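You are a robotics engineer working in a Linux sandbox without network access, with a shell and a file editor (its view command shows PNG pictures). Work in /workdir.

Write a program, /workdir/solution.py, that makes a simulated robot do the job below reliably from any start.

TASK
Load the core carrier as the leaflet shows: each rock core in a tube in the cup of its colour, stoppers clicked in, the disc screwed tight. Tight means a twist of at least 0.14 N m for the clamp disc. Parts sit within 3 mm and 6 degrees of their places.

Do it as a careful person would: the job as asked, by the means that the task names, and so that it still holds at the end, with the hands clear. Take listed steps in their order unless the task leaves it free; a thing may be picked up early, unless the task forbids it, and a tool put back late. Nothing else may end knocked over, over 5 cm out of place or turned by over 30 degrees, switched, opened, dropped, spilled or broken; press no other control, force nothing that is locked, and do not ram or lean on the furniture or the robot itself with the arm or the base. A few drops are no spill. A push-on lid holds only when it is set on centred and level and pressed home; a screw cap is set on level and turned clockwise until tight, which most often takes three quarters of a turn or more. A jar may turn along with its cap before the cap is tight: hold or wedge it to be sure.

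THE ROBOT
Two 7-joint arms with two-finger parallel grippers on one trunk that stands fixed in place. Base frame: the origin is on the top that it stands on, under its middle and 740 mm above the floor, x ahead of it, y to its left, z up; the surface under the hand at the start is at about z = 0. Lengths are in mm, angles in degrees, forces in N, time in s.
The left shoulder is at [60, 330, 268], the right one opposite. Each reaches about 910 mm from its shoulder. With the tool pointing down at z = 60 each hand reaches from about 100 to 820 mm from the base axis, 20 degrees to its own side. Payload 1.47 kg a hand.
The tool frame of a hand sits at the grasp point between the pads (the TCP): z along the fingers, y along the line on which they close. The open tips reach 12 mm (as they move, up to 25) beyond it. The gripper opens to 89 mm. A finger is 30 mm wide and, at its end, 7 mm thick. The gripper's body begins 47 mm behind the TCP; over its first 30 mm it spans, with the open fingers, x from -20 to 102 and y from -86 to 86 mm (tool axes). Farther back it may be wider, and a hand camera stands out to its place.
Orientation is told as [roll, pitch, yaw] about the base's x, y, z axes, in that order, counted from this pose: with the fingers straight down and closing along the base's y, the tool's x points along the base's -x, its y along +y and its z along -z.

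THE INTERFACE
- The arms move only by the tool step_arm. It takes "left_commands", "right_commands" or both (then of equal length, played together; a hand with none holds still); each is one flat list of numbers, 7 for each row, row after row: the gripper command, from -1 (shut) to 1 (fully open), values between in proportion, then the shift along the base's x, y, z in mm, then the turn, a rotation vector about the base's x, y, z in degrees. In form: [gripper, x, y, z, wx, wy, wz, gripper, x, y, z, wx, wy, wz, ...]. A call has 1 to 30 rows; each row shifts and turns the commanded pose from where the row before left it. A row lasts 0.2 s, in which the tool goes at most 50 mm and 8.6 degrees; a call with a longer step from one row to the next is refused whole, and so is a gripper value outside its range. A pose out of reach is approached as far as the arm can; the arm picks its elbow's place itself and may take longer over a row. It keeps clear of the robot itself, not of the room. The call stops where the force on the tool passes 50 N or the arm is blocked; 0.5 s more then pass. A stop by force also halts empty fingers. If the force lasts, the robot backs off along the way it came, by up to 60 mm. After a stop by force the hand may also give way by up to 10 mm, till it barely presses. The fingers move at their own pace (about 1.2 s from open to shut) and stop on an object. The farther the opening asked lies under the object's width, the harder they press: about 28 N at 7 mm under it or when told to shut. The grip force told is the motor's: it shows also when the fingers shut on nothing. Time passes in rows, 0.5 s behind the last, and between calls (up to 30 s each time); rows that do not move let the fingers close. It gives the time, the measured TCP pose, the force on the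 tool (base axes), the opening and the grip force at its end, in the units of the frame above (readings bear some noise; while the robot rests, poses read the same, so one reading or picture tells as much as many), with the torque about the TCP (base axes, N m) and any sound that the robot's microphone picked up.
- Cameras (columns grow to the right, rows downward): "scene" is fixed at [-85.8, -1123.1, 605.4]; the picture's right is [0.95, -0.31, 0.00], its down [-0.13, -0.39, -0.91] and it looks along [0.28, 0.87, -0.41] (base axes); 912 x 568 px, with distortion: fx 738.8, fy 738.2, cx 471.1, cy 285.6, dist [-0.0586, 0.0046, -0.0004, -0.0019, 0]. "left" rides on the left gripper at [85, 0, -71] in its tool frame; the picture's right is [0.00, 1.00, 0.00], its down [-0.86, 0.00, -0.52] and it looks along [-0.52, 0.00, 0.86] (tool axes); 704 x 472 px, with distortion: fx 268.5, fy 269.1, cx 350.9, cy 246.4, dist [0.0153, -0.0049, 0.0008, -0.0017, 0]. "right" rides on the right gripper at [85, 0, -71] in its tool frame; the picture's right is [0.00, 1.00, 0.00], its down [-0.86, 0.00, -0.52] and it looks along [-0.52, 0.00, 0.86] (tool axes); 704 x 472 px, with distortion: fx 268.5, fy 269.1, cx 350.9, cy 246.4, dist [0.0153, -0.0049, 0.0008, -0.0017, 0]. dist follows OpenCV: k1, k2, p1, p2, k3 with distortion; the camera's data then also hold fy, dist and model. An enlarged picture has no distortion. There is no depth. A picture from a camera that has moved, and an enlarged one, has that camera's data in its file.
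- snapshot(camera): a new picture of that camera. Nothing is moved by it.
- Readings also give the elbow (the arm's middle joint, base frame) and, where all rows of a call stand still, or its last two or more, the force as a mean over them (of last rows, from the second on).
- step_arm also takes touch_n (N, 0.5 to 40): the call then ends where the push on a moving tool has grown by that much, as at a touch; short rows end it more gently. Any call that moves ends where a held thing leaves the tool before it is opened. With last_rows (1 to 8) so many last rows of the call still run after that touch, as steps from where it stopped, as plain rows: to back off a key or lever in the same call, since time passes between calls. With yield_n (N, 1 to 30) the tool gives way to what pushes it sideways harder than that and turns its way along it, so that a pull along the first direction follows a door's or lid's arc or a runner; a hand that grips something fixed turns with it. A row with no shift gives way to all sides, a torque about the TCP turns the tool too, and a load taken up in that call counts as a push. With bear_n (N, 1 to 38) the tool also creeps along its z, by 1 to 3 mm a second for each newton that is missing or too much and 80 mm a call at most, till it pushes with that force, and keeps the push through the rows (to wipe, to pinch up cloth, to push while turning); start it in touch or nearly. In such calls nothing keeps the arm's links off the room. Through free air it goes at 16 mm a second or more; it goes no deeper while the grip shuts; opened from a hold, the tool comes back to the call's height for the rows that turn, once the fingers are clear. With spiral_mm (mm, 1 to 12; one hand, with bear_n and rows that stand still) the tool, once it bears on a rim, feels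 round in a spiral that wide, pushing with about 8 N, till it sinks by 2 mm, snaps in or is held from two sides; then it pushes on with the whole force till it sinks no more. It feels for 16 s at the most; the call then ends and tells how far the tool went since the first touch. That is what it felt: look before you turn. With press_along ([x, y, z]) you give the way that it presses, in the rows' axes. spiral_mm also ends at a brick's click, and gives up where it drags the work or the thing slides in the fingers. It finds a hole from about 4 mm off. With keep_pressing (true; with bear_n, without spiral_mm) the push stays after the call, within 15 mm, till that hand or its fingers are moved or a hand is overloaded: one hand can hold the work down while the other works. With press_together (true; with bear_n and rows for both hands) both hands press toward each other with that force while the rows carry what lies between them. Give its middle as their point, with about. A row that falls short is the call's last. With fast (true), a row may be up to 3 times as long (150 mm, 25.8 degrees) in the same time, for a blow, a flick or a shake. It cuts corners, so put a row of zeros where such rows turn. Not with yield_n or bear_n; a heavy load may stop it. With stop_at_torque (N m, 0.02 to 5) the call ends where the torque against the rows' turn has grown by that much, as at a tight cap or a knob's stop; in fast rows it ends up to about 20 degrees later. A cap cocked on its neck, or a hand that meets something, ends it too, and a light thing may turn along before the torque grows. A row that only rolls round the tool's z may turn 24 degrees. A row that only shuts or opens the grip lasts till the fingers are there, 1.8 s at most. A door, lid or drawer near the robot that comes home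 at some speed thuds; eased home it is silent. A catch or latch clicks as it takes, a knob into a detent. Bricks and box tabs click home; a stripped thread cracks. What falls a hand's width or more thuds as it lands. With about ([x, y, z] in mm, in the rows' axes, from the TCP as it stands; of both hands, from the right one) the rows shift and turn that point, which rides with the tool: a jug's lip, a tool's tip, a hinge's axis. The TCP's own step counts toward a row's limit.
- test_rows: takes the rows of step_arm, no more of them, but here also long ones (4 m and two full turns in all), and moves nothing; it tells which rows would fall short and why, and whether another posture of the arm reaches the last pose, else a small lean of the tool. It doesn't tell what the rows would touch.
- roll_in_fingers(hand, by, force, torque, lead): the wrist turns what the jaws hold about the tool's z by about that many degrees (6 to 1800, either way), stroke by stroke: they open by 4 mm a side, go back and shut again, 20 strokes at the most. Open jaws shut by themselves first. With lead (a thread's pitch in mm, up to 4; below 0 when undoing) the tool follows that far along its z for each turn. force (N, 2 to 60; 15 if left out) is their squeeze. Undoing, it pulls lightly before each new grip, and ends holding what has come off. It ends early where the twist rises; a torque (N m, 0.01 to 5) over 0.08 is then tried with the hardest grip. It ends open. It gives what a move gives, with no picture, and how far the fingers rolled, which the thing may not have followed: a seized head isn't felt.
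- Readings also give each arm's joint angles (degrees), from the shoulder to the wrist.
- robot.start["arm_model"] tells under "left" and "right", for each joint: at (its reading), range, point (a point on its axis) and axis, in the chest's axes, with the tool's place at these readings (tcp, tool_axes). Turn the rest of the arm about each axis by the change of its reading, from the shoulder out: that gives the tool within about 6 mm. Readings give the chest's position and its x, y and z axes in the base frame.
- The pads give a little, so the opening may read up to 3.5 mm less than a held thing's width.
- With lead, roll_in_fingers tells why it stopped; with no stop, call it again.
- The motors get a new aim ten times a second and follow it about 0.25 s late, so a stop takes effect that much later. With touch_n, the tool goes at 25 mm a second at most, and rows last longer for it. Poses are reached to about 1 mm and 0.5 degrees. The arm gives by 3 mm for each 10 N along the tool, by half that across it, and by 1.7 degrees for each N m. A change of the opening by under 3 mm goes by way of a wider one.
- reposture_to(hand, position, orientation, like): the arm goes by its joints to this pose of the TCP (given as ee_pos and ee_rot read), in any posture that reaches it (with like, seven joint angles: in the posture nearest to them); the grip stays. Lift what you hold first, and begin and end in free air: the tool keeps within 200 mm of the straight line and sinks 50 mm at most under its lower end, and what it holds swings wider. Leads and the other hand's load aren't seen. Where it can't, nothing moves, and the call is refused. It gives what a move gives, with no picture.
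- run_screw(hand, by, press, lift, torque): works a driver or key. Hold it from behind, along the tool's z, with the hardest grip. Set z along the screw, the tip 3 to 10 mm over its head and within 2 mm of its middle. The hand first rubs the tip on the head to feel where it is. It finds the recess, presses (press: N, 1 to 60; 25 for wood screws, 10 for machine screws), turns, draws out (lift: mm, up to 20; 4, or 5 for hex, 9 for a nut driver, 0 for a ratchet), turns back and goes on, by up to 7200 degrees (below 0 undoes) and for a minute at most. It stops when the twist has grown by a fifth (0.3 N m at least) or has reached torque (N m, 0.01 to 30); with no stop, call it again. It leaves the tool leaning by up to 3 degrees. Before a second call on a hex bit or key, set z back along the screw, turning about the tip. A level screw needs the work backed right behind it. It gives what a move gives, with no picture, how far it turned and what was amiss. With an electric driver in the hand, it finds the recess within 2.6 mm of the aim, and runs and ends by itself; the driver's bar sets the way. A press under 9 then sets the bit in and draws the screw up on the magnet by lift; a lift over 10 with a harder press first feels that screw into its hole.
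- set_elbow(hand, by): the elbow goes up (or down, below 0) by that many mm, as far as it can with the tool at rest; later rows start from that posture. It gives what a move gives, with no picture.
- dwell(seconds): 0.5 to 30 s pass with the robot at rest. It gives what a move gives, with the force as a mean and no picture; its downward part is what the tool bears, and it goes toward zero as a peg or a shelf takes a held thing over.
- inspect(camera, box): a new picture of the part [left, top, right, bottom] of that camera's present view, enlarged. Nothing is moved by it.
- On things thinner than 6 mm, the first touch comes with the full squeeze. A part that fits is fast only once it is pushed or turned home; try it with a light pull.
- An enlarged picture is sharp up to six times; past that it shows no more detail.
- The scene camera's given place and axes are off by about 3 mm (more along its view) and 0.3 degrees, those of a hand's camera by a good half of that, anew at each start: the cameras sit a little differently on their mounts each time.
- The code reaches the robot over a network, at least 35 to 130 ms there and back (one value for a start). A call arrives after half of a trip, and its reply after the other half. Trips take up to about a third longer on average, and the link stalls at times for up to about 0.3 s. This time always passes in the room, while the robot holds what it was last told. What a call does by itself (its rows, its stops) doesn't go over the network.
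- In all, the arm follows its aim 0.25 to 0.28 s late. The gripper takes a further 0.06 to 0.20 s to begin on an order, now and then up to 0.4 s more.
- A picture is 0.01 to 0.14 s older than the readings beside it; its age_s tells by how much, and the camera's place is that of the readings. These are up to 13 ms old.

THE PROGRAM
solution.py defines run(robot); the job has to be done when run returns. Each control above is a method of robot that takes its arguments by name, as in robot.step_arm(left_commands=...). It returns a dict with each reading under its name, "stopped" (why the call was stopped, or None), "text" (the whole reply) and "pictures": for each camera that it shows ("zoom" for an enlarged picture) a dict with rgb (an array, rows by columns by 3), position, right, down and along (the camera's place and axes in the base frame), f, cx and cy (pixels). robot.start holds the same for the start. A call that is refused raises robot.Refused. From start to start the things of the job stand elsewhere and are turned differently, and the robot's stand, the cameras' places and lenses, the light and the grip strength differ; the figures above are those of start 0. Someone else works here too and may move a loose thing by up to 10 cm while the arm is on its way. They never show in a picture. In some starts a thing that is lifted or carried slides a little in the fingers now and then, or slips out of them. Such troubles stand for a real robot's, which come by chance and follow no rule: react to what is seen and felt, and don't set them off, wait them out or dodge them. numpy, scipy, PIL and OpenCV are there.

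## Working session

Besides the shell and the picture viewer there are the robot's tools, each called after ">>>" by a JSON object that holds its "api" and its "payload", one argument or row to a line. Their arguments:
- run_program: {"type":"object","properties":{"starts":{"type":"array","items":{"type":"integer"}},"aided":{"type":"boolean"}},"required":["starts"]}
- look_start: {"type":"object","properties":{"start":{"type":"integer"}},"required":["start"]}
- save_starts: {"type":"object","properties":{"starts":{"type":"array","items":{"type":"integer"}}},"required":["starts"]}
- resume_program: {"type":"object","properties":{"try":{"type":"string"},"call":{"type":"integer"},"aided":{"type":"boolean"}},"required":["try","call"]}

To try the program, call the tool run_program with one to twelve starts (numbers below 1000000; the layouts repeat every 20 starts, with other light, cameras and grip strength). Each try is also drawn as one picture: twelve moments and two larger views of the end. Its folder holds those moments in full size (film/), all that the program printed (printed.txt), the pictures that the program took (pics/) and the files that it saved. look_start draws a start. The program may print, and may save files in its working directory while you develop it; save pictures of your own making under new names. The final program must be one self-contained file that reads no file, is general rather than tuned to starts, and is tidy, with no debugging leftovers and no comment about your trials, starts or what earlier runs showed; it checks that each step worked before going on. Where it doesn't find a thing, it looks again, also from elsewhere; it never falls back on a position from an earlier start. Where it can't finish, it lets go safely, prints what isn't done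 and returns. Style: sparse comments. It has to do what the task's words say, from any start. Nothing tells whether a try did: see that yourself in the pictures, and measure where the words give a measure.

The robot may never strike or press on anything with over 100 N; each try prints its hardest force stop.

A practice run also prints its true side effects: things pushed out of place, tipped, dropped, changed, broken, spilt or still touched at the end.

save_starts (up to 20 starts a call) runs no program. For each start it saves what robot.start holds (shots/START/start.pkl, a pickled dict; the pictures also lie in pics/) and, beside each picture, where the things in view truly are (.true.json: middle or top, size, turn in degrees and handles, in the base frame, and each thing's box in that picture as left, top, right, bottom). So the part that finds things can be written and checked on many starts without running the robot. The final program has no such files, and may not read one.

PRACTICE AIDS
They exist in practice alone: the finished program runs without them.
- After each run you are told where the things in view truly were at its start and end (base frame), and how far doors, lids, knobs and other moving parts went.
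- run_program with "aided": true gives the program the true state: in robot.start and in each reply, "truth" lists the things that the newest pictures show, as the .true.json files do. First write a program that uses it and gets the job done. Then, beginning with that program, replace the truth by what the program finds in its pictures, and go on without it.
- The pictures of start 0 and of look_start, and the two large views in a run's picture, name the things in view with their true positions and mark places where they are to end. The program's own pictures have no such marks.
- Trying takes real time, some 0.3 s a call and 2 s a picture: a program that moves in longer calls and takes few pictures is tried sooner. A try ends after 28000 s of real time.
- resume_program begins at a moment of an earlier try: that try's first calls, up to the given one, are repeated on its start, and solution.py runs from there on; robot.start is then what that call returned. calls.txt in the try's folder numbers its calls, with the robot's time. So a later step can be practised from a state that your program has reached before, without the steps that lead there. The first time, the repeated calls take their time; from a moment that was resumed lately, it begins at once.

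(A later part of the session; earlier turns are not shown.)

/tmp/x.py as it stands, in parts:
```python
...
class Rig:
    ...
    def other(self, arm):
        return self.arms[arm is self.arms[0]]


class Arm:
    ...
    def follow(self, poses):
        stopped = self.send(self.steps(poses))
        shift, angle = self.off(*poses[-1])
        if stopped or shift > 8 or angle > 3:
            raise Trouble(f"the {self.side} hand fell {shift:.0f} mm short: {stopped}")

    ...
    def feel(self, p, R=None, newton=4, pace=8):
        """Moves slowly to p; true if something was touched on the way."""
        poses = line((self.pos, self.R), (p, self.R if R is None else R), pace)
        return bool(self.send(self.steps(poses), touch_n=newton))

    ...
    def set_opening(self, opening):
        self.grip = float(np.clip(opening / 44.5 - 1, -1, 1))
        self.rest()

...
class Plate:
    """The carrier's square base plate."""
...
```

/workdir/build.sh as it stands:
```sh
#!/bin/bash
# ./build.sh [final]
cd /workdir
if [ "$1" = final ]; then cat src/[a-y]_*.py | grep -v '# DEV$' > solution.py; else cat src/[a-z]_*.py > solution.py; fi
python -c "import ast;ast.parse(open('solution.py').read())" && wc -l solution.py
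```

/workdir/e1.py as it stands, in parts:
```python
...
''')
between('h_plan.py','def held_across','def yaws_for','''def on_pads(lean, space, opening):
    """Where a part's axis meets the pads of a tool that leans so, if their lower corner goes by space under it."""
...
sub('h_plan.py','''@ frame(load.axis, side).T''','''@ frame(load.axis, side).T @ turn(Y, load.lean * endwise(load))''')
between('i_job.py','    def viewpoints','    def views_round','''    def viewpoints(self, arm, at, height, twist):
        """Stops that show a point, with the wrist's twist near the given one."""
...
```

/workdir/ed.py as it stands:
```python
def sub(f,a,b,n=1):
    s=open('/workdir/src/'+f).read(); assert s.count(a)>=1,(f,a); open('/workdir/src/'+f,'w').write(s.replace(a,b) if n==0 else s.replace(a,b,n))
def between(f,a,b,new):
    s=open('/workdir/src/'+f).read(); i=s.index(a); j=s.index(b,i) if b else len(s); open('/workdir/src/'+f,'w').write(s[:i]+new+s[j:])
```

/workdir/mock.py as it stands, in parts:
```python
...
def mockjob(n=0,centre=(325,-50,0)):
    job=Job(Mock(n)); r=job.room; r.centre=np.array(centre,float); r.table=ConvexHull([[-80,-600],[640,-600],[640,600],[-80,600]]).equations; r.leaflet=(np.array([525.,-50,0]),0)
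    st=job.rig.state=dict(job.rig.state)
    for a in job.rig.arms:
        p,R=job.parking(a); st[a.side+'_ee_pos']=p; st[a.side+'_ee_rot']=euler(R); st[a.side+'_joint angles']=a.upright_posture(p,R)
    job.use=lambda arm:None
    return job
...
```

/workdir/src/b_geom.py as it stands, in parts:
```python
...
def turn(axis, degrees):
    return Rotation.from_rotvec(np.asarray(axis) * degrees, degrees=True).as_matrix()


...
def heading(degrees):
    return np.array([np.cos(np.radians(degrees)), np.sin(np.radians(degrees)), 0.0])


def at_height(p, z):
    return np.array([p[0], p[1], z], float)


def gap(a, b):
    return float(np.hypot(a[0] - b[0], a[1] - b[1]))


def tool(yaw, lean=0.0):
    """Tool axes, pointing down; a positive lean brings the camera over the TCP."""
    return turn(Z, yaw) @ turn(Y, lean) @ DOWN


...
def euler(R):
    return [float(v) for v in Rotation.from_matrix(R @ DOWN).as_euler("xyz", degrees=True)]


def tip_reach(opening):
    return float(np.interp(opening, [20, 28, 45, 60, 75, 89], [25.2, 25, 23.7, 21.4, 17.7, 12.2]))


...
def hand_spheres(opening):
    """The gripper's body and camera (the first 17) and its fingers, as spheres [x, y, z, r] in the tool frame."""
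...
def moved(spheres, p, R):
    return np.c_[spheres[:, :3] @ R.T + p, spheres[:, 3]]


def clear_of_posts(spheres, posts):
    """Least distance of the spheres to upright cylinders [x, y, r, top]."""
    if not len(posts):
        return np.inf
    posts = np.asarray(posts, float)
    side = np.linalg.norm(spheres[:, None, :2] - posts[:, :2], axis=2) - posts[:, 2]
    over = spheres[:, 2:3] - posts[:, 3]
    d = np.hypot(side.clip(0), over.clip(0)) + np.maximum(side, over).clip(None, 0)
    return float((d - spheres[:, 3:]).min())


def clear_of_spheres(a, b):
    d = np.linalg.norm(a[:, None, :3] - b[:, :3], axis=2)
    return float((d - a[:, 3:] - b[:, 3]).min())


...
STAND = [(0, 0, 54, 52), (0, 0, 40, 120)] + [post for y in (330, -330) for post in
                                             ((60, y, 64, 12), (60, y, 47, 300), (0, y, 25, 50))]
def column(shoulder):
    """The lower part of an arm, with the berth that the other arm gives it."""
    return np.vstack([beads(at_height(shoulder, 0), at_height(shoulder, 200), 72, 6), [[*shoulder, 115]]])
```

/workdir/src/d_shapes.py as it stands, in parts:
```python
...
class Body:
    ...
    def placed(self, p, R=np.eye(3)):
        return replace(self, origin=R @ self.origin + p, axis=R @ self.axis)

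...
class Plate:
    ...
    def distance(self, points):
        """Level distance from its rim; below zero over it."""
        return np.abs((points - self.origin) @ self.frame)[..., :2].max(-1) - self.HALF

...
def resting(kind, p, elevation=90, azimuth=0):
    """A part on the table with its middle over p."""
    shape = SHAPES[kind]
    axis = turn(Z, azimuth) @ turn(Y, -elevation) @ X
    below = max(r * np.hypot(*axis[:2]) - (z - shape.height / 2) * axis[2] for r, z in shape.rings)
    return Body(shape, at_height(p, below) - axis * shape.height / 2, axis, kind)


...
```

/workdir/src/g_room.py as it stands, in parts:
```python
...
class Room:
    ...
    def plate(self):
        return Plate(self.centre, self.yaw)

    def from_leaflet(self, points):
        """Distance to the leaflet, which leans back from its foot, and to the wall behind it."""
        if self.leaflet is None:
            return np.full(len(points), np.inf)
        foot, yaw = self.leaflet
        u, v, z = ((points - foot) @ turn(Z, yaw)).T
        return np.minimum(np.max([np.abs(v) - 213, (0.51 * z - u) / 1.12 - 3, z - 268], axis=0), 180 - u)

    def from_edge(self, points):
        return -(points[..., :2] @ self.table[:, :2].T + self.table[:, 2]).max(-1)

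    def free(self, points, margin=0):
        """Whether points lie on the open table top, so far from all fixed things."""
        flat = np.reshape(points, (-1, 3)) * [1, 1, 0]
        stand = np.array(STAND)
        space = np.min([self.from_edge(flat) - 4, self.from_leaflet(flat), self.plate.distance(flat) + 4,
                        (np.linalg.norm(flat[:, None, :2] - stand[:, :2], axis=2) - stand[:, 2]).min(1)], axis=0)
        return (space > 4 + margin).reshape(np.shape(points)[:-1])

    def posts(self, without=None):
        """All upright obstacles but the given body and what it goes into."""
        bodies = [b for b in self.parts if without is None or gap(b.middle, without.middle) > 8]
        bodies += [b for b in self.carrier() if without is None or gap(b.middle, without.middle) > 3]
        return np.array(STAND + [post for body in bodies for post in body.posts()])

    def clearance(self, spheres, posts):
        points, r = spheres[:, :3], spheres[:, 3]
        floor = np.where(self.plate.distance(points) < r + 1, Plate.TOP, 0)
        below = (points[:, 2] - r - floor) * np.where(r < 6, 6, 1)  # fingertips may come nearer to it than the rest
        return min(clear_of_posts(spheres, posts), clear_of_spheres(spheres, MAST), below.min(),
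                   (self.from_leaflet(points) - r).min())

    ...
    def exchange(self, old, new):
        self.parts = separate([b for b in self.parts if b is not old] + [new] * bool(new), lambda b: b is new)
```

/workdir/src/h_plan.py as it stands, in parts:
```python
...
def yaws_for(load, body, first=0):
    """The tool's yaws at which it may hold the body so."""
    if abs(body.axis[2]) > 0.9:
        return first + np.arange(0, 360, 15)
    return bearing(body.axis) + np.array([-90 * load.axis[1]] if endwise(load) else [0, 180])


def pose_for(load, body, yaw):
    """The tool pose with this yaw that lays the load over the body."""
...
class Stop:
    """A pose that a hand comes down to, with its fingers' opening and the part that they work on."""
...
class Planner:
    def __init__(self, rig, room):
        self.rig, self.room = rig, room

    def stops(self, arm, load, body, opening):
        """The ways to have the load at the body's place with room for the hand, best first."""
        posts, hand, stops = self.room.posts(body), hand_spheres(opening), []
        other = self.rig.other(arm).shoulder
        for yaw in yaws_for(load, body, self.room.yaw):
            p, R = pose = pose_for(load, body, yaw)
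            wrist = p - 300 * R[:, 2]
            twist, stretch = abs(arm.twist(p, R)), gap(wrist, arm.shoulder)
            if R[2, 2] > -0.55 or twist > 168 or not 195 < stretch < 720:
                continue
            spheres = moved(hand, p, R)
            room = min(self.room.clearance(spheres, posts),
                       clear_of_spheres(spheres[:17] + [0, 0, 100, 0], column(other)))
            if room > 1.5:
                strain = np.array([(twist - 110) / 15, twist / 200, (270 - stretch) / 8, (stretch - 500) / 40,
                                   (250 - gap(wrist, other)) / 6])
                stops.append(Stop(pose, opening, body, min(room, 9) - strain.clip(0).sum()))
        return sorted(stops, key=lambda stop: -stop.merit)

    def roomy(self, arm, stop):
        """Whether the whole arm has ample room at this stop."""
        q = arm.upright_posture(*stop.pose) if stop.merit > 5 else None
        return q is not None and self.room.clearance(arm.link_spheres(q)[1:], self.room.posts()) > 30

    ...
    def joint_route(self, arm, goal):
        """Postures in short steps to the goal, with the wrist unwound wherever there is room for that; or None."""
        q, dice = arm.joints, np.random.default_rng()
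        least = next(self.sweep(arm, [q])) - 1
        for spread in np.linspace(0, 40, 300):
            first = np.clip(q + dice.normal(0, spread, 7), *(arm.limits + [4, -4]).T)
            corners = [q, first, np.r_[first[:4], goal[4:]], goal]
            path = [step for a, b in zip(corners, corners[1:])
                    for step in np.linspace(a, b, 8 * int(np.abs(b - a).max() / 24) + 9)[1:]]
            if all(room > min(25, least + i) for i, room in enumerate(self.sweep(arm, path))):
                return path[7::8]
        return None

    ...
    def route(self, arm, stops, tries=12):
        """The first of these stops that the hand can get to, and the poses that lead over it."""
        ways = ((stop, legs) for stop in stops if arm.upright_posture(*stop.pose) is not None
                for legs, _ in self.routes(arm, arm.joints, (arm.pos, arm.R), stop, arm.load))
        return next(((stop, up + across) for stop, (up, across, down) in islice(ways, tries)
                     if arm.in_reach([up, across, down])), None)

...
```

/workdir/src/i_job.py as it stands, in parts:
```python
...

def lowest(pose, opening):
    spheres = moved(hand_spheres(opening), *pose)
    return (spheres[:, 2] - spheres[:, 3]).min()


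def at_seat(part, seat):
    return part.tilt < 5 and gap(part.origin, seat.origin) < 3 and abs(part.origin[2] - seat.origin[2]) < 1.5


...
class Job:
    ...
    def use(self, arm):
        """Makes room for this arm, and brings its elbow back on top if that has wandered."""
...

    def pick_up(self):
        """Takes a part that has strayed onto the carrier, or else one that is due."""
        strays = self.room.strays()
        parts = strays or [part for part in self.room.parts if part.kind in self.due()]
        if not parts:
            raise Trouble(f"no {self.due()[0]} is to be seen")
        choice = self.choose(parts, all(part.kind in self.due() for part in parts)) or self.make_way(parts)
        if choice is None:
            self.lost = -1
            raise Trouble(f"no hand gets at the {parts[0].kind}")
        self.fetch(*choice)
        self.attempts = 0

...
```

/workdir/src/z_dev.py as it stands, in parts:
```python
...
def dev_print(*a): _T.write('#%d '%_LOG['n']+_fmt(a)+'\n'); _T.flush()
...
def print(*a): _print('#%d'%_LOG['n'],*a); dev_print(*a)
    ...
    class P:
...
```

>>> {"api": "run_program", "payload": {
  "starts": [61,63,64,66,68,76],
  "aided": true
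}}

```text
start 61: the program ran to its end; ended at 1293 s after 1106 calls; force stops 0; side effects: none; picture: runs/044_start61/film.png
truly, at the start (base frame, mm): core tube middle [164.0, -70.0, 29.0], turned -167.0 degrees; red rock core middle [245.0, -183.0, 22.0], turned -169.0 degrees; core tube middle [246.0, -3.0, 29.0], turned 34.0 degrees; black rock core middle [358.0, -170.0, 22.0], turned -143.0 degrees; core tube middle [413.0, -14.0, 29.0], turned -92.0 degrees; white rock core middle [401.0, 29.0, 22.0], turned 111.0 degrees; core tube middle [441.0, -79.0, 29.0], turned -16.0 degrees; green rock core middle [51.0, -90.0, 22.0], turned -103.0 degrees; tube stopper middle [151.0, 0.0, 10.0], turned -174.0 degrees; tube stopper middle [89.0, 102.0, 10.0], turned 41.0 degrees; tube stopper middle [282.0, 126.0, 10.0], turned -64.0 degrees; tube stopper middle [458.0, -168.0, 10.0], turned 141.0 degrees; clamp disc middle [511.0, -319.0, 12.0], turned 54.0 degrees; core carrier leaflet middle [604.0, -17.0, 133.0], turned -89.0 degrees
truly, at the end (base frame, mm): core tube middle [350.0, -24.0, 35.0], turned 163.0 degrees; red rock core middle [350.0, -75.0, 32.0], turned 132.0 degrees; core tube middle [299.0, -25.0, 35.0], turned 112.0 degrees; black rock core middle [350.0, -24.0, 32.0], turned -121.0 degrees; core tube middle [351.0, -75.0, 35.0], turned 149.0 degrees; white rock core middle [300.0, -24.0, 32.0], turned 171.0 degrees; core tube middle [300.0, -75.0, 35.0], turned -2.0 degrees; green rock core middle [300.0, -75.0, 32.0], turned -160.0 degrees; tube stopper middle [299.0, -25.0, 67.0], turned -33.0 degrees; tube stopper middle [487.0, 124.0, 13.0], turned 9.0 degrees; tube stopper middle [351.0, -75.0, 67.0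], turned -64.0 degrees; tube stopper middle [300.0, -75.0, 67.0], turned 161.0 degrees; clamp disc middle [511.0, -319.0, 12.0], turned 54.0 degrees
#316 Trying again: DEV dropped green 115 before
#376 STUDY green [214. -62.  10.] tilt 90 0.75 green err [-0.3  0.2 -0.2] 90
#422 Trying again: DEV dropped green 112 before
#481 STUDY green [ 248. -143.   10.] tilt 90 0.67 green err [-0.6  0.8 -0.2] 90
#527 STUDY green [ 309. -202.   10.] tilt 90 0.64 green err [-0.3  0.1 -0.2] 90
#608 Trying again: DEV dropped stopper 150 before
#692 Trying again: the stopper is not as it was
#708 STUDY stopper [149.  49.  10.] tilt 180 0.68 stopper err [-0.4  0.5 -0.4] 180
#730 Trying again: DEV dropped stopper 184 before
#831 Trying again: DEV dropped stopper 79 before
#883 Trying again: the stopper is not as it was
#900 STUDY stopper [488. 125.  13.] tilt 58 0.58 stopper err [0.5 0.5 0.2] 56
#925 Trying again: the left hand fell 111 mm short: None
#955 STUDY stopper [260. 125.  15.] tilt 90 0.59 stopper err [-0.3 -0.  -0.5] 90
#1017 Trying again: no hand gets at the stopper
#1062 Trying again: no hand gets at the stopper
#1103 Trying again: no hand gets at the stopper
#1106 Not done: stopper in the black cup, disc screwed tight
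#1106 END {'black': 2, 'white': 3, 'green': 3, 'red': 3} False 1292.6 cpu 139

start 63: the program ran to its end; ended at 967 s after 828 calls; force stops 0; side effects: none; picture: runs/044_start63/film.png
truly, at the start (base frame, mm): core tube middle [230.0, 244.0, 29.0], turned 25.0 degrees; red rock core middle [229.0, -164.0, 22.0], turned -35.0 degrees; core tube middle [143.0, 175.0, 29.0], turned -65.0 degrees; black rock core middle [426.0, -235.0, 22.0], turned 87.0 degrees; core tube middle [43.0, -121.0, 29.0], turned 64.0 degrees; white rock core middle [358.0, -32.0, 22.0], turned 125.0 degrees; core tube middle [365.0, 31.0, 29.0], turned -53.0 degrees; green rock core middle [265.0, -213.0, 22.0], turned -127.0 degrees; tube stopper middle [286.0, 173.0, 10.0], turned -55.0 degrees; tube stopper middle [190.0, 26.0, 10.0], turned 40.0 degrees; tube stopper middle [309.0, 26.0, 10.0], turned 154.0 degrees; tube stopper middle [451.0, 238.0, 10.0], turned 176.0 degrees; clamp disc middle [236.0, -321.0, 12.0], turned 106.0 degrees; core carrier leaflet middle [564.0, -50.0, 133.0], turned -90.0 degrees
truly, at the end (base frame, mm): core tube middle [250.0, -25.0, 35.0], turned 24.0 degrees; red rock core middle [-54.0, -291.0, 10.0], turned 18.0 degrees; core tube middle [249.0, -76.0, 35.0], turned 27.0 degrees; black rock core middle [301.0, -25.0, 32.0], turned -97.0 degrees; core tube middle [301.0, -76.0, 35.0], turned 30.0 degrees; white rock core middle [249.0, -25.0, 32.0], turned -180.0 degrees; core tube middle [300.0, -24.0, 35.0], turned -53.0 degrees; green rock core middle [250.0, -76.0, 32.0], turned -46.0 degrees; tube stopper middle [286.0, 173.0, 10.0], turned -55.0 degrees; tube stopper middle [190.0, 26.0, 10.0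], turned 40.0 degrees; tube stopper middle [309.0, 26.0, 10.0], turned 154.0 degrees; tube stopper middle [451.0, 238.0, 10.0], turned 176.0 degrees; clamp disc middle [236.0, -321.0, 12.0], turned 106.0 degrees
#121 Trying again: DEV dropped tube 210 before
#210 STUDY tube [   9. -155.   14.] tilt 90 0.51 tube err [ 0.8  0.2 -0.1] 90
#352 Trying again: DEV dropped black 163 before
#415 STUDY black [ 385. -201.   10.] tilt 90 0.68 black err [ 0.2  0.8 -0.2] 90
#461 Trying again: DEV dropped red 113 before
#520 STUDY green [ 298. -223.   10.] tilt 90 0.7 green err [-0.3 -0.2 -0.2] 90
#537 STUDY red [ -54. -291.   10.] tilt 90 0.73 red err [-0.2  0.1 -0.2] 90
#677 Trying again: no hand gets at the red
#751 Trying again: no hand gets at the red
#825 Trying again: no hand gets at the red
#828 Not done: core in the red cup, stopper in the black cup, stopper in the white cup, stopper in the green cup, stopper in the red cup, disc screwed tight
#828 END {'black': 2, 'white': 2, 'green': 2, 'red': 1} False 966.8 cpu 114

start 64: the program ran to its end; ended at 1204 s after 966 calls; force stops 0; side effects: none; picture: runs/044_start64/film.png
truly, at the start (base frame, mm): core tube middle [180.0, 297.0, 29.0], turned -132.0 degrees; red rock core middle [342.0, -80.0, 22.0], turned -13.0 degrees; core tube middle [368.0, 389.0, 29.0], turned -106.0 degrees; black rock core middle [103.0, -103.0, 22.0], turned 101.0 degrees; core tube middle [241.0, 216.0, 29.0], turned -129.0 degrees; white rock core middle [440.0, -90.0, 22.0], turned 107.0 degrees; core tube middle [255.0, 291.0, 29.0], turned 147.0 degrees; green rock core middle [155.0, -31.0, 22.0], turned 158.0 degrees; tube stopper middle [351.0, 450.0, 10.0], turned 101.0 degrees; tube stopper middle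 [522.0, 270.0, 10.0], turned 69.0 degrees; tube stopper middle [433.0, 130.0, 10.0], turned 161.0 degrees; clamp disc middle [409.0, -273.0, 12.0], turned 58.0 degrees; core carrier leaflet middle [611.0, -8.0, 133.0], turned -89.0 degrees
truly, at the end (base frame, mm): core tube middle [350.0, 76.0, 35.0], turned -71.0 degrees; red rock core middle [351.0, 25.0, 32.0], turned 3.0 degrees; core tube middle [351.0, 25.0, 35.0], turned -172.0 degrees; black rock core middle [350.0, 77.0, 32.0], turned 80.0 degrees; core tube middle [300.0, 76.0, 35.0], turned -144.0 degrees; white rock core middle [299.0, 76.0, 32.0], turned 77.0 degrees; core tube middle [299.0, 24.0, 35.0], turned 28.0 degrees; green rock core middle [299.0, 24.0, 32.0], turned 134.0 degrees; tube stopper middle [351.0, 25.0, 67.0], turned 41.0 degrees; tube stopper middle [299.0, 24.0, 67.0], turned -56.0 degrees; tube stopper middle [300.0, 76.0, 67.0], turned 146.0 degrees; tube stopper middle [350.0, 76.0, 67.0], turned -142.0 degrees; clamp disc middle [325.0, 50.0, 88.0], turned 112.0 degrees
#279 Trying again: DEV dropped white 109 before
#340 STUDY white [279. -99.  10.] tilt 90 0.75 white err [-0.1  0.8 -0.2] 90
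#359 Trying again: DEV dropped black 138 before
#414 STUDY black [ 55. 130.  10.] tilt 90 0.65 black err [ 1.2  0.3 -0.2] 90
#509 STUDY black [309. 202.  10.] tilt 90 0.65 black err [-0.3 -0.3 -0.2] 90
#655 Trying again: DEV dropped stopper 111 before
#738 Trying again: the stopper is not as it was
#754 STUDY stopper [221. 170.  10.] tilt 180 0.66 stopper err [ 0.3  0.5 -0.4] 180
#805 STUDY stopper [310. 224.  14.] tilt 90 0.49 stopper err [0.1 0.2 0.5] 90
#888 Trying again: DEV dropped disc 111 before
#966 The carrier is loaded and clamped.
#966 END {'black': 3, 'white': 3, 'green': 3, 'red': 3} True 1203.5 cpu 122

start 66: the program ran to its end; ended at 2292 s after 1810 calls; force stops 0; side effects: none; picture: runs/044_start66/film.png
truly, at the start (base frame, mm): core tube middle [355.0, 247.0, 29.0], turned -64.0 degrees; red rock core middle [333.0, -278.0, 22.0], turned 99.0 degrees; black rock core middle [344.0, -157.0, 22.0], turned 4.0 degrees; core tube middle [455.0, 151.0, 29.0], turned -51.0 degrees; white rock core middle [356.0, -47.0, 22.0], turned -177.0 degrees; core tube middle [464.0, 298.0, 29.0], turned -71.0 degrees; green rock core middle [404.0, -94.0, 22.0], turned -22.0 degrees; tube stopper middle [201.0, 88.0, 10.0], turned -132.0 degrees; tube stopper middle [382.0, 166.0, 10.0], turned -126.0 degrees; tube stopper middle [324.0, 128.0, 10.0], turned 66.0 degrees; tube stopper middle [405.0, 84.0, 10.0], turned 57.0 degrees; clamp disc middle [168.0, -134.0, 12.0], turned -162.0 degrees; core carrier leaflet middle [610.0, 64.0, 133.0], turned -88.0 degrees
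truly, at the end (base frame, mm): core tube middle [351.0, 25.0, 35.0], turned 60.0 degrees; red rock core middle [351.0, 24.0, 32.0], turned 124.0 degrees; core tube middle [299.0, 24.0, 35.0], turned -45.0 degrees; black rock core middle [350.0, 76.0, 32.0], turned 34.0 degrees; core tube middle [351.0, 75.0, 35.0], turned 28.0 degrees; white rock core middle [299.0, 75.0, 32.0], turned -115.0 degrees; core tube middle [300.0, 75.0, 35.0], turned 174.0 degrees; green rock core middle [300.0, 24.0, 32.0], turned 1.0 degrees; tube stopper middle [351.0, 75.0, 67.0], turned -163.0 degrees; tube stopper middle [300.0, 75.0, 67.0], turned -36.0 degrees; tube stopper middle [351.0, 25.0, 67.0], turned 125.0 degrees; tube stopper middle [299.0, 24.0, 67.0], turned -15.0 degrees; clamp disc middle [325.0, 50.0, 88.0], turned -131.0 degrees
#94 Trying again: DEV dropped tube 79 before
#153 STUDY tube [170.  42.  14.] tilt 90 0.45 tube err [-0.2  0.5 -0. ] 90
#172 Trying again: DEV dropped tube 222 before
#236 STUDY tube [393. 250.  14.] tilt 90 0.5 tube err [ 0.2 -0.4 -0.1] 90
#255 Trying again: DEV dropped tube 164 before
#319 STUDY tube [436.  80.  14.] tilt 90 0.35 tube err [-0.1  0.  -0.1] 90
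#338 Trying again: DEV dropped tube 108 before
#399 STUDY tube [407.  46.  14.] tilt 90 0.45 tube err [-0.2 -0.1 -0.1] 90
#440 STUDY tube [260. 225.  14.] tilt 90 0.48 tube err [-0.6 -0.3 -0.1] 90
#447 Trying again: the right hand fell 90 mm short: None
#572 STUDY tube [313. 224.  14.] tilt 90 0.47 tube err [ 0.2  0.5 -0.1] 90
#675 STUDY tube [313. 223.  14.] tilt 90 0.49 tube err [-0.   0.1 -0.1] 90
#906 Trying again: DEV dropped red 151 before
#967 STUDY red [354. -83.  10.] tilt 90 0.71 red err [-0.1 -0.  -0.3] 90
#1013 Trying again: DEV dropped red 101 before
#1072 STUDY red [ 360. -127.   10.] tilt 90 0.75 red err [-0.4 -0.2 -0.2] 90
#1116 STUDY red [ 360. -125.    9.] tilt 91 0.81 red err [-0.5 -0.  -0.9] 90
#1282 Trying again: DEV dropped stopper 123 before
#1339 Trying again: the stopper is not as it was
#1357 STUDY stopper [454. 170.  10.] tilt 180 0.64 stopper err [ 0.2  0.5 -0.4] 180
#1401 STUDY stopper [334. 226.  14.] tilt 90 0.54 stopper err [0.2 0.2 0.5] 90
#1422 Trying again: the stopper slipped out of the fingers
#1475 Trying again: the stopper is not as it was
#1491 STUDY stopper [368. 128.  12.] tilt 43 0.62 stopper err [-0.4  0.2 -0.5] 42
#1543 STUDY stopper [336. 226.  14.] tilt 90 0.54 stopper err [-0.1  0.3  0.5] 90
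#1595 Trying again: DEV dropped stopper 153 before
#1651 Trying again: the stopper is not as it was
#1669 STUDY stopper [349. 301.  10.] tilt 180 0.6 stopper err [-0.3  0.2 -0.4] 180
#1713 STUDY stopper [336. 223.  14.] tilt 90 0.56 stopper err [ 0.4 -0.1 -0.5] 90
#1810 The carrier is loaded and clamped.
#1810 END {'black': 3, 'white': 3, 'green': 3, 'red': 3} True 2291.9 cpu 276

start 68: the program ran to its end; ended at 1773 s after 1419 calls; force stops 0; side effects: none; picture: runs/044_start68/film.png
truly, at the start (base frame, mm): core tube middle [364.0, 15.0, 29.0], turned 166.0 degrees; core tube middle [298.0, -26.0, 29.0], turned -95.0 degrees; black rock core middle [438.0, -241.0, 22.0], turned -84.0 degrees; core tube middle [363.0, 177.0, 29.0], turned 90.0 degrees; white rock core middle [298.0, -337.0, 22.0], turned 39.0 degrees; core tube middle [454.0, -154.0, 29.0], turned 44.0 degrees; green rock core middle [207.0, -21.0, 22.0], turned -82.0 degrees; tube stopper middle [468.0, 141.0, 10.0], turned 108.0 degrees; tube stopper middle [401.0, -55.0, 10.0], turned -36.0 degrees; tube stopper middle [200.0, 39.0, 10.0], turned 147.0 degrees; tube stopper middle [250.0, 104.0, 10.0], turned 141.0 degrees; clamp disc middle [97.0, -116.0, 12.0], turned 46.0 degrees; core carrier leaflet middle [610.0, -124.0, 133.0], turned -93.0 degrees
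truly, at the end (base frame, mm): core tube middle [350.0, -175.0, 35.0], turned 17.0 degrees; red rock core middle [351.0, -175.0, 32.0], turned -39.0 degrees; core tube middle [351.0, -125.0, 35.0], turned -50.0 degrees; black rock core middle [351.0, -124.0, 32.0], turned -74.0 degrees; core tube middle [299.0, -125.0, 35.0], turned 60.0 degrees; white rock core middle [300.0, -125.0, 32.0], turned 13.0 degrees; core tube middle [299.0, -175.0, 35.0], turned -75.0 degrees; green rock core middle [299.0, -175.0, 32.0], turned 155.0 degrees; tube stopper middle [350.0, -175.0, 67.0], turned -27.0 degrees; tube stopper middle [299.0, -175.0, 67.0], turned -6.0 degrees; tube stopper middle [299.0, -125.0, 67.0], turned 170.0 degrees; tube stopper middle [351.0, -125.0, 67.0], turned 51.0 degrees; clamp disc middle [325.0, -150.0, 88.0], turned 4.0 degrees
#91 Trying again: DEV dropped tube 100 before
#152 STUDY tube [334. -48.  14.] tilt 90 0.57 tube err [ 0.2  0.4 -0.1] 90
#234 Trying again: DEV dropped tube 156 before
#296 Trying again: DEV dropped tube 139 before
#361 STUDY tube [ 434. -172.   14.] tilt 90 0.62 tube err [-0.3 -1.  -0.1] 90
#406 Trying again: DEV dropped tube 167 before
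#468 STUDY tube [ 396. -343.   14.] tilt 90 0.58 tube err [-0.7 -1.1 -0.1] 90
#569 Trying again: DEV dropped tube 200 before
#628 STUDY tube [293.   7.  14.] tilt 90 0.58 tube err [-0.2 -0.8 -0. ] 90
#646 Trying again: the tube slipped out of the fingers
#738 Trying again: DEV dropped green 154 before
#803 Trying again: DEV dropped green 178 before
#866 STUDY green [218.  10.  10.] tilt 90 0.68 green err [-0.6 -0.1 -0.2] 90
#995 STUDY green [310.   1.  10.] tilt 90 0.66 green err [ 0.2 -0.4 -0.2] 90
#1042 Trying again: DEV dropped green 175 before
#1103 STUDY green [284.  -7.  10.] tilt 90 0.67 green err [-0.7 -0.2 -0.2] 90
#1243 Trying again: DEV dropped stopper 110 before
#1419 The carrier is loaded and clamped.
#1419 END {'black': 3, 'white': 3, 'green': 3, 'red': 3} True 1773.0 cpu 189

start 76: the program ran to its end; ended at 1146 s after 880 calls; force stops 0; side effects: none; picture: runs/044_start76/film.png
truly, at the start (base frame, mm): core tube middle [447.0, -92.0, 29.0], turned -52.0 degrees; red rock core middle [153.0, -276.0, 22.0], turned 96.0 degrees; core tube middle [415.0, 60.0, 29.0], turned -20.0 degrees; black rock core middle [464.0, -189.0, 22.0], turned -6.0 degrees; core tube middle [478.0, 108.0, 29.0], turned -109.0 degrees; white rock core middle [298.0, 13.0, 22.0], turned -109.0 degrees; core tube middle [186.0, -187.0, 29.0], turned -71.0 degrees; green rock core middle [402.0, -147.0, 22.0], turned -162.0 degrees; tube stopper middle [404.0, 185.0, 10.0], turned -20.0 degrees; tube stopper middle [256.0, -289.0, 10.0], turned -45.0 degrees; clamp disc middle [459.0, -436.0, 12.0], turned 60.0 degrees; core carrier leaflet middle [619.0, -143.0, 133.0], turned -89.0 degrees
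truly, at the end (base frame, mm): red rock core middle [350.0, -175.0, 32.0], turned 33.0 degrees; core tube middle [300.0, -176.0, 35.0], turned -35.0 degrees; black rock core middle [350.0, -124.0, 32.0], turned -75.0 degrees; core tube middle [300.0, -124.0, 35.0], turned -80.0 degrees; white rock core middle [299.0, -125.0, 32.0], turned 175.0 degrees; core tube middle [350.0, -176.0, 35.0], turned -26.0 degrees; green rock core middle [300.0, -176.0, 32.0], turned -3.0 degrees; tube stopper middle [300.0, -124.0, 67.0], turned -5.0 degrees; tube stopper middle [350.0, -176.0, 67.0], turned -145.0 degrees; tube stopper middle [350.0, -124.0, 67.0], turned 169.0 degrees; tube stopper middle [300.0, -176.0, 67.0], turned 75.0 degrees; clamp disc middle [325.0, -150.0, 88.0], turned 121.0 degrees
#92 Trying again: DEV dropped tube 170 before
#153 STUDY tube [490.  68.  14.] tilt 90 0.52 tube err [ 0.  -0.  -0.1] 90
#173 STUDY green [ 439. -199.   10.] tilt 90 0.69 green err [ 0.7  0.  -0.2] 90
#346 Trying again: DEV dropped black 79 before
#409 STUDY black [ 401. -188.   10.] tilt 90 0.66 black err [ 0.4 -0.3 -0.2] 90
#425 STUDY green [ 501. -237.   10.] tilt 90 0.7 green err [ 0.6 -0.2 -0.2] 90
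#533 STUDY green [ 460. -299.    9.] tilt 91 0.74 green err [ 0.3 -0.4 -0.8] 90
#628 STUDY black [ 412. -301.   10.] tilt 90 0.64 black err [ 0.4 -0.1 -0.2] 90
#880 The carrier is loaded and clamped.
#880 END {'black': 3, 'white': 3, 'green': 3, 'red': 3} True 1146.4 cpu 111
```

```bash
cd /workdir; python - <<'E'
from ed import *
between('h_plan.py','    def stops(self','    def roomy(self','''    def merit(self, arm, pose, hand, posts):
        """How well a pose suits the arm and leaves room for the hand; None if it will not do."""
        (p, R), other = pose, self.rig.other(arm).shoulder
        wrist = p - 300 * R[:, 2]
        twist, stretch = abs(arm.twist(p, R)), gap(wrist, arm.shoulder)
        if R[2, 2] > -0.55 or twist > 168 or not 195 < stretch < 720:
            return None
        spheres = moved(hand, p, R)
        room = min(self.room.clearance(spheres, posts), clear_of_spheres(spheres[:17] + [0, 0, 100, 0], column(other)))
        strain = np.array([(twist - 110) / 15, twist / 200, (270 - stretch) / 8, (stretch - 500) / 40,
                           (250 - gap(wrist, other)) / 6])
        return min(room, 9) - strain.clip(0).sum() if room > 1.5 else None

    def stops(self, arm, load, body, opening):
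        """The ways to have the load at the body's place with room for the hand, best first."""
        posts, hand = self.room.posts(body), hand_spheres(opening)
        poses = [pose_for(load, body, yaw) for yaw in yaws_for(load, body, self.room.yaw)]
        stops = [Stop(pose, opening, body, self.merit(arm, pose, hand, posts)) for pose in poses]
        return sorted((stop for stop in stops if stop.merit is not None), key=lambda stop: -stop.merit)

    def pushes(self, part):
        """Ways to push a part toward open table with shut fingertips: the arm, its stop and its stroke."""
        room, hand, found = self.room, hand_spheres(0), []
        posts, own, floor = room.posts(part), part.posts(), (part.spheres() @ [0, 0, 1, -1]).min()

        def gain(way):
            p = part.middle + 30 * way
            return min(room.space(p), 90) - 0.3 * gap(p, 330 * X)

        leans = [np.eye(3)] + [turn(heading(a), lean) for a in range(0, 360, 45) for lean in (22, 42)]
        for way in sorted(map(heading, range(0, 360, 24)), key=gain)[-6:]:
            for lean, yaw in product(leans, range(0, 360, 30)):
                R = lean @ tool(yaw)
                tip = at_height(part.middle - tip_reach(0) * R[:, 2], floor + 4 - lowest((0 * Z, R), 0))
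                p = next(p for p in tip - np.outer(range(12, 200, 3), way)
                         if clear_of_posts(moved(hand, p, R), own) > 3)
                for arm in self.rig.arms:
                    merits = [self.merit(arm, (p + s * way, R), hand, posts) for s in (0, 45)]
                    if None not in merits and np.linalg.norm(p - tip) < part.shape.height / 2 + 30:
                        merit = min(merits) + gain(way) / 2 + self.dice.normal()
                        found.append((arm, Stop((p, R), 0, merit=merit), 45 * way))
        return sorted(found, key=lambda push: -push[1].merit)

''')
sub('h_plan.py','''        self.rig, self.room = rig, room
''','''        self.rig, self.room = rig, room
        self.dice = np.random.default_rng()
''')
sub('h_plan.py','''        q, dice = arm.joints, np.random.default_rng()
''','''        q = arm.joints
''')
sub('h_plan.py','q + dice.normal','q + self.dice.normal')
between('i_job.py','def lowest','def at_seat','')
sub('b_geom.py','def clear_of_posts','''def lowest(pose, opening):
    spheres = moved(hand_spheres(opening), *pose)
    return (spheres[:, 2] - spheres[:, 3]).min()


def clear_of_posts''')
between('g_room.py','    def free(self','    def posts(self','''    def space(self, points):
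        """How far points on the table top are from its edge and from all fixed things."""
        flat = np.reshape(points, (-1, 3)) * [1, 1, 0]
        stand = np.array(STAND)
        space = np.min([self.from_edge(flat) - 4, self.from_leaflet(flat), self.plate.distance(flat) + 4,
                        (np.linalg.norm(flat[:, None, :2] - stand[:, :2], axis=2) - stand[:, 2]).min(1)], axis=0)
        return space.reshape(np.shape(points)[:-1])

    def free(self, points, margin=0):
        return self.space(points) > 4 + margin

''')
sub('i_job.py','''    def pick_up(self):''','''    def nudge(self, part):
        """Pushes a part that no hand can grip a little way toward open table."""
        pushes = self.planner.pushes(part)[:120:3]
        for arm, stop, stroke in sorted(pushes, key=lambda push: push[0] is not pushes[0][0]):
            self.use(arm)
            found = self.planner.route(arm, [stop], 2)
            dev_print("push", arm.side, stop.pose[0], euler(stop.pose[1]), stroke, stop.merit, bool(found))  # DEV
            if found:
                arm.follow(found[1])
                arm.set_opening(0)
                if not arm.feel(*stop.pose):
                    arm.feel(stop.pose[0] + stroke, pace=4)
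                    self.room.exchange(part, replace(part.placed(0.8 * stroke), studied=False))
                arm.feel(arm.pos - 0.1 * stroke + 8 * Z)
                return

    def pick_up(self):''')
sub('i_job.py','''            self.lost = -1
''','''            if parts[0].studied:
                self.nudge(parts[0])
            self.lost = -1
''')
E
grep -n -A12 "class Plate" src/d_shapes.py; grep -n -A12 "def posts\|def spheres" src/d_shapes.py; grep "STATE" runs/044_start61/trace.txt | tail -5;  grep "STATE" runs/044_start63/trace.txt | tail -5
cat > t19.py <<'E'
from mock import *
job=mockjob(); r=job.room
for kind,el,az,p in [('stopper',32,90,(494,124)),('red',0,18,(-54,-291)),('stopper',90,0,(325,-3)),('red',90,0,(325,-5)),('tube',0,209,(-48,-274)),('stopper',0,172,(-46,-70)),('stopper',0,167,(143,-302)),('red',0,192,(1,91)),('tube',0,253,(35,-244))]:
    b=resting(kind,np.array([*p,0.]),el,az)
    if r.plate.distance(b.middle)<0: b=b.placed(np.array([0,0,6]))
    r.parts=[b]; t=time.time(); P=job.planner.pushes(b)
    print(kind,p,len(P),round(time.time()-t,1),[(a.side,s.pose[0].round(),np.round(euler(s.pose[1])),w.round(),round(s.merit)) for a,s,w in P[:1]], sum(bool(job.planner.route(a,[s],2)) for a,s,w in P[:30:3]))
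E
python t19.py
```

```text
134:class Plate:
135-    """The carrier's square base plate."""
136-    HALF, TOP = 64, 6
137-    kind = "plate"
138-
139-    def __init__(self, centre, yaw):
140-        self.origin = self.middle = centre
141-        self.frame = turn(Z, yaw)
142-
143-    def distance(self, points):
144-        """Level distance from its rim; below zero over it."""
145-        return np.abs((points - self.origin) @ self.frame)[..., :2].max(-1) - self.HALF
146-
69:    def spheres(self):
70-        r, h = self.shape.radius, self.shape.height
71-        return beads(self.origin + self.axis * min(r, h / 2), self.origin + self.axis * max(h - r, h / 2), r + 2, 3)
72-
73:    def posts(self):
74-        """Upright cylinders [x, y, r, top] that cover it."""
75-        shape, level = self.shape, np.hypot(*self.axis[:2])
76-        if shape is DISC:
77-            rim = [self.origin + self.frame @ (31 * heading(a) + 4 * Z) for a in range(0, 360, 30)]
78-            plate = [(x, y, 16, z + 15 * level) for x, y, z in rim]
79-            if level < 0.05:
80-                plate = [(*self.origin[:2], 46, rim[0][2])]
81-            return plate + [(*self.middle[:2], 16 + 12 * level, self.middle[2] + 12 + 16 * level)]
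82-        if level < 0.1:
83-            return [(*self.middle[:2], shape.radius, self.middle[2] + shape.height / 2)]
84-        ends = np.linspace(self.origin + 6 * self.axis, self.origin + (shape.height - 6) * self.axis, 4)
85-        return [(x, y, shape.radius + 1, z + shape.radius * level + 6 * abs(self.axis[2])) for x, y, z in ends]
#984 STATE saved
#1017 STATE saved
#1017 STATE saved
#1062 STATE saved
#1103 STATE saved
#622 STATE saved
#656 STATE saved
#677 STATE saved
#751 STATE saved
#825 STATE saved
stopper (494, 124) 50 2.1 [('left', array([500., 167.,  30.]), array([ 13.,  40., 155.]), array([-23., -39.,   0.]), -3)] 9
red (-54, -291) 504 1.9 [('right', array([ -97., -320.,   29.]), array([ 38., -20., -67.]), array([30., 33.,  0.]), -37)] 1
stopper (325, -3) 0 2.1 [] 0
red (325, -5) 0 2.1 [] 0
tube (-48, -274) 505 2.0 [('right', array([-101., -314.,   29.]), array([-38., -20.,  67.]), array([30., 33.,  0.]), -31)] 0
stopper (-46, -70) 126 2.1 [('right', array([-84., -53.,  31.]), array([ -13.,   40., -155.]), array([ 30., -33.,   0.]), -24)] 0
stopper (143, -302) 43 1.7 [('right', array([ 146., -342.,   31.]), array([-13., -40., 155.]), array([14., 43.,  0.]), -21)] 10
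red (1, 91) 116 2.1 [('left', array([-41.,  69.,  30.]), array([  32.,   28., -172.]), array([30., 33.,  0.]), -15)] 2
tube (35, -244) 82 1.9 [('right', array([ -13., -272.,   28.]), array([-41.,  10.,  56.]), array([30., 33.,  0.]), -24)] 0
```

```bash
cd /workdir && python - <<'E'
from ed import *
between('h_plan.py','    def pushes(self','    def roomy(self','''    def pushes(self, arm, part):
        """Stops for shut fingertips beside a part, each with a stroke toward open table; best first."""
        room, hand, found = self.room, hand_spheres(0), []
        posts, own = room.posts(part), part.posts()
        height = 4 + Plate.TOP * (room.plate.distance(part.middle) < 15)

        def gain(way):
            p = part.middle + 30 * way
            return min(room.space(p), 90) - 0.3 * gap(p, 330 * X)

        leans = [np.eye(3)] + [turn(heading(a), lean) for a in range(0, 360, 45) for lean in (22, 42)]
        for way in sorted(map(heading, range(0, 360, 20)), key=gain)[-9:]:
            for R in [lean @ tool(yaw) for lean, yaw in product(leans, range(0, 360, 30))]:
                tip = at_height(part.middle - tip_reach(0) * R[:, 2], height - lowest((0 * Z, R), 0))
                backs = tip - np.outer(np.arange(12, part.shape.height / 2 + 32, 3), way)
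                p = next((p for p in backs if clear_of_posts(moved(hand, p, R), own) > 3), None)
                merits = [None] if p is None else [self.merit(arm, (p + s * way, R), hand, posts) for s in (0, 45)]
                if None not in merits:
                    found.append((Stop((p, R), 0, merit=min(merits) + gain(way) / 3 + self.dice.normal()), 45 * way))
        return sorted(found, key=lambda push: -push[0].merit)

''')
between('i_job.py','    def nudge(self','    def pick_up(self','''    def nudge(self, part):
        """Pushes a part that no hand can grip a little way toward open table."""
        for arm in sorted(self.rig.arms, key=lambda arm: abs(gap(arm.shoulder, part.middle) - 430)):
            for stop, stroke in self.planner.pushes(arm, part)[:90:3]:
                self.use(arm)
                found = self.planner.route(arm, [stop], 2)
                dev_print("push", arm.side, stop.pose[0], np.round(euler(stop.pose[1])), stroke, stop.merit, bool(found))  # DEV
                if found:
                    arm.follow(found[1])
                    arm.set_opening(0)
                    if not arm.feel(*stop.pose):
                        arm.feel(stop.pose[0] + stroke, pace=4)
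                        self.room.exchange(part, replace(part.placed(0.8 * stroke), studied=False))
                    arm.feel(arm.pos - 0.1 * stroke + 8 * Z)
                    return

''')
E
sed -i 's/r.parts=\[b\]; t=time.time(); P=job.planner.pushes(b)/r.parts=[b]/; $d' t19.py; cat >> t19.py <<'E'
    for a in job.rig.arms:
        t=time.time(); P=job.planner.pushes(a,b); ok=[(s,w) for s,w in P[:90:3] if job.planner.route(a,[s],2)]
        print(kind,p,a.side,len(P),len(ok),round(time.time()-t,1),[(s.pose[0].round(),np.round(euler(s.pose[1])),w.round(),round(s.merit)) for s,w in ok[:1]])
E
python t19.py
```

```text
stopper (494, 124) left 168 27 3.4 [(array([500., 167.,  33.]), array([-13.,  40., 115.]), array([-23., -39.,   0.]), 5)]
stopper (494, 124) right 142 29 3.3 [(array([500.,  81.,  33.]), array([  13.,   40., -115.]), array([-22.,  39.,   0.]), 0)]
red (-54, -291) left 105 0 5.8 []
red (-54, -291) right 691 1 3.9 [(array([ -84., -334.,   32.]), array([ 32.,  28., -82.]), array([23., 39.,  0.]), -27)]
stopper (325, -3) left 0 0 2.0 []
stopper (325, -3) right 0 0 2.0 []
red (325, -5) left 0 0 2.0 []
red (325, -5) right 0 0 2.0 []
tube (-48, -274) left 140 1 6.2 [(array([-102., -257.,   28.]), array([-42.,   0.,   0.]), array([45.,  0.,  0.]), -24)]
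tube (-48, -274) right 696 1 3.6 [(array([ -85., -330.,   33.]), array([  13.,   40., -115.]), array([23., 39.,  0.]), -22)]
stopper (-46, -70) left 130 3 6.0 [(array([ -35., -108.,   32.]), array([ 21.,  -6., -31.]), array([-22.,  39.,   0.]), -30)]
stopper (-46, -70) right 84 4 4.2 [(array([ -41., -111.,   32.]), array([ 32., -28.,  -8.]), array([-22.,  39.,   0.]), -28)]
stopper (143, -302) left 3 0 1.7 []
stopper (143, -302) right 108 17 2.9 [(array([ 153., -340.,   33.]), array([ -24.,  -35., -142.]), array([ 8., 44.,  0.]), -11)]
red (1, 91) left 89 11 4.1 [(array([41., 72., 33.]), array([ 0., 42.,  0.]), array([-34.,  29.,   0.]), -10)]
red (1, 91) right 166 7 5.7 [(array([-51.,  81.,  32.]), array([-21.,  -6.,  31.]), array([42., 15.,  0.]), -13)]
tube (35, -244) left 14 0 2.6 []
tube (35, -244) right 148 3 5.1 [(array([  83., -232.,   32.]), array([-32.,  28.,  -8.]), array([-45.,   0.,   0.]), -18)]
```

```bash
cd /workdir && python - <<'E'
from ed import *
sub('h_plan.py','''        def gain(way):
            p = part.middle + 30 * way
            return min(room.space(p), 90) - 0.3 * gap(p, 330 * X)
''','''        def gain(way):
            here, there = (min(room.space(p), 90) - gap(p, 330 * X) / 2 for p in (part.middle, part.middle + 30 * way))
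            return there - here
''')
sub('h_plan.py','''        for way in sorted(map(heading, range(0, 360, 20)), key=gain)[-9:]:
''','''        for way in [way for way in map(heading, range(0, 360, 20)) if gain(way) > 3]:
''')
E
python t19.py | cut -c1-170
sed -i 's/^DROP=.*/DROP=(0,0,0,0); DROP_AT=(40,300); SEED=6; ABORT=5/' src/z_dev.py && ./build.sh && echo "def run(robot): finish(resumed(robot,'044_start61',1017))" >> solution.py
```

```text
stopper (494, 124) left 111 26 2.6 [(array([500., 167.,  33.]), array([-13.,  40., 115.]), array([-23., -39.,   0.]), 19)]
stopper (494, 124) right 86 29 3.0 [(array([484., 162.,  31.]), array([  38.,   20., -113.]), array([ -8., -44.,   0.]), 14)]
red (-54, -291) left 47 0 2.4 []
red (-54, -291) right 394 3 2.7 [(array([ -84., -334.,   32.]), array([ 32.,  28., -82.]), array([23., 39.,  0.]), 18)]
stopper (325, -3) left 0 0 1.2 []
stopper (325, -3) right 0 0 1.2 []
red (325, -5) left 0 0 1.2 []
red (325, -5) right 0 0 1.1 []
tube (-48, -274) left 101 0 4.6 []
tube (-48, -274) right 471 2 2.7 [(array([ -85., -330.,   33.]), array([  13.,   40., -115.]), array([23., 39.,  0.]), 18)]
stopper (-46, -70) left 29 0 1.9 []
stopper (-46, -70) right 26 0 1.5 []
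stopper (143, -302) left 2 1 1.5 [(array([ 174., -324.,   32.]), array([32., 28., 98.]), array([-22.,  39.,   0.]), 2)]
stopper (143, -302) right 116 26 2.5 [(array([ 153., -340.,   33.]), array([ 24., -35., 142.]), array([ 8., 44.,  0.]), 20)]
red (1, 91) left 89 9 3.9 [(array([-30., 108.,  33.]), array([ 24., -35., 142.]), array([ 42., -15.,   0.]), 10)]
red (1, 91) right 166 7 5.8 [(array([41., 72., 33.]), array([ 0., 42.,  0.]), array([-34.,  29.,   0.]), 10)]
tube (35, -244) left 14 0 2.4 []
tube (35, -244) right 171 1 5.1 [(array([  75., -242.,   33.]), array([ -13.,  -40., -115.]), array([-42.,  15.,   0.]), 12)]
2098 solution.py
```

>>> {"api": "resume_program", "payload": {
  "try": "044_start61",
  "call": 1017,
  "aided": true
}}

```text
start 61: the program ran to its end; ended at 1946 s after 628 calls; force stops 0; side effects: none; picture: runs/045_start61/film.png
truly, at the start (base frame, mm): core tube middle [164.0, -70.0, 29.0], turned -167.0 degrees; red rock core middle [245.0, -183.0, 22.0], turned -169.0 degrees; core tube middle [246.0, -3.0, 29.0], turned 34.0 degrees; black rock core middle [358.0, -170.0, 22.0], turned -143.0 degrees; core tube middle [413.0, -14.0, 29.0], turned -92.0 degrees; white rock core middle [401.0, 29.0, 22.0], turned 111.0 degrees; core tube middle [441.0, -79.0, 29.0], turned -16.0 degrees; green rock core middle [51.0, -90.0, 22.0], turned -103.0 degrees; tube stopper middle [151.0, 0.0, 10.0], turned -174.0 degrees; tube stopper middle [89.0, 102.0, 10.0], turned 41.0 degrees; tube stopper middle [282.0, 126.0, 10.0], turned -64.0 degrees; tube stopper middle [458.0, -168.0, 10.0], turned 141.0 degrees; clamp disc middle [511.0, -319.0, 12.0], turned 54.0 degrees; core carrier leaflet middle [604.0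, -17.0, 133.0], turned -89.0 degrees
truly, at the end (base frame, mm): core tube middle [350.0, -24.0, 35.0], turned 163.0 degrees; red rock core middle [350.0, -75.0, 32.0], turned 132.0 degrees; core tube middle [299.0, -25.0, 35.0], turned 112.0 degrees; black rock core middle [350.0, -24.0, 32.0], turned -121.0 degrees; core tube middle [351.0, -75.0, 35.0], turned 149.0 degrees; white rock core middle [300.0, -24.0, 32.0], turned 171.0 degrees; core tube middle [300.0, -75.0, 35.0], turned -2.0 degrees; green rock core middle [300.0, -75.0, 32.0], turned -160.0 degrees; tube stopper middle [299.0, -25.0, 67.0], turned -33.0 degrees; tube stopper middle [491.0, 78.0, 13.0], turned 27.0 degrees; tube stopper middle [351.0, -75.0, 67.0], turned -64.0 degrees; tube stopper middle [300.0, -75.0, 67.0], turned 161.0 degrees; clamp disc middle [511.0, -319.0, 12.0], turned 54.0 degrees
#1072 Trying again: no hand gets at the stopper
#1090 STUDY stopper [487. 116.  13.] tilt 57 0.67 stopper err [0.3 0.3 0.1] 56
#1140 Trying again: no hand gets at the stopper
#1158 STUDY stopper [488.  90.  13.] tilt 58 0.59 stopper err [-0.2 -0.4  0.2] 56
#1208 Trying again: no hand gets at the stopper
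#1226 STUDY stopper [489.  85.  13.] tilt 57 0.67 stopper err [-0.   0.1 -0. ] 56
#1276 Trying again: no hand gets at the stopper
#1295 STUDY stopper [493.  77.  12.] tilt 21 0.38 stopper err [ 1.8 -0.9 -1.4] 56
#1353 Trying again: the stopper is not between the fingers
#1373 Trying again: the stopper is not between the fingers
#1390 Trying again: the stopper is not between the fingers
#1407 Trying again: the stopper is not between the fingers
#1424 Trying again: the stopper is not between the fingers
#1444 Trying again: the stopper is not between the fingers
#1463 Trying again: the stopper is not between the fingers
#1480 Trying again: the stopper is not between the fingers
#1497 Trying again: the stopper is not between the fingers
#1519 Trying again: the stopper is not between the fingers
#1538 Trying again: the stopper is not between the fingers
#1554 Trying again: the stopper is not between the fingers
#1572 Trying again: the stopper is not between the fingers
#1591 Trying again: the stopper is not between the fingers
#1609 Trying again: the stopper is not between the fingers
#1626 Trying again: the stopper is not between the fingers
#1642 Trying again: the stopper is not between the fingers
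#1645 ['stopper in the black cup', 'disc screwed tight']
#1645 END {'black': 2, 'white': 3, 'green': 3, 'red': 3} False 1945.6 cpu 86
```

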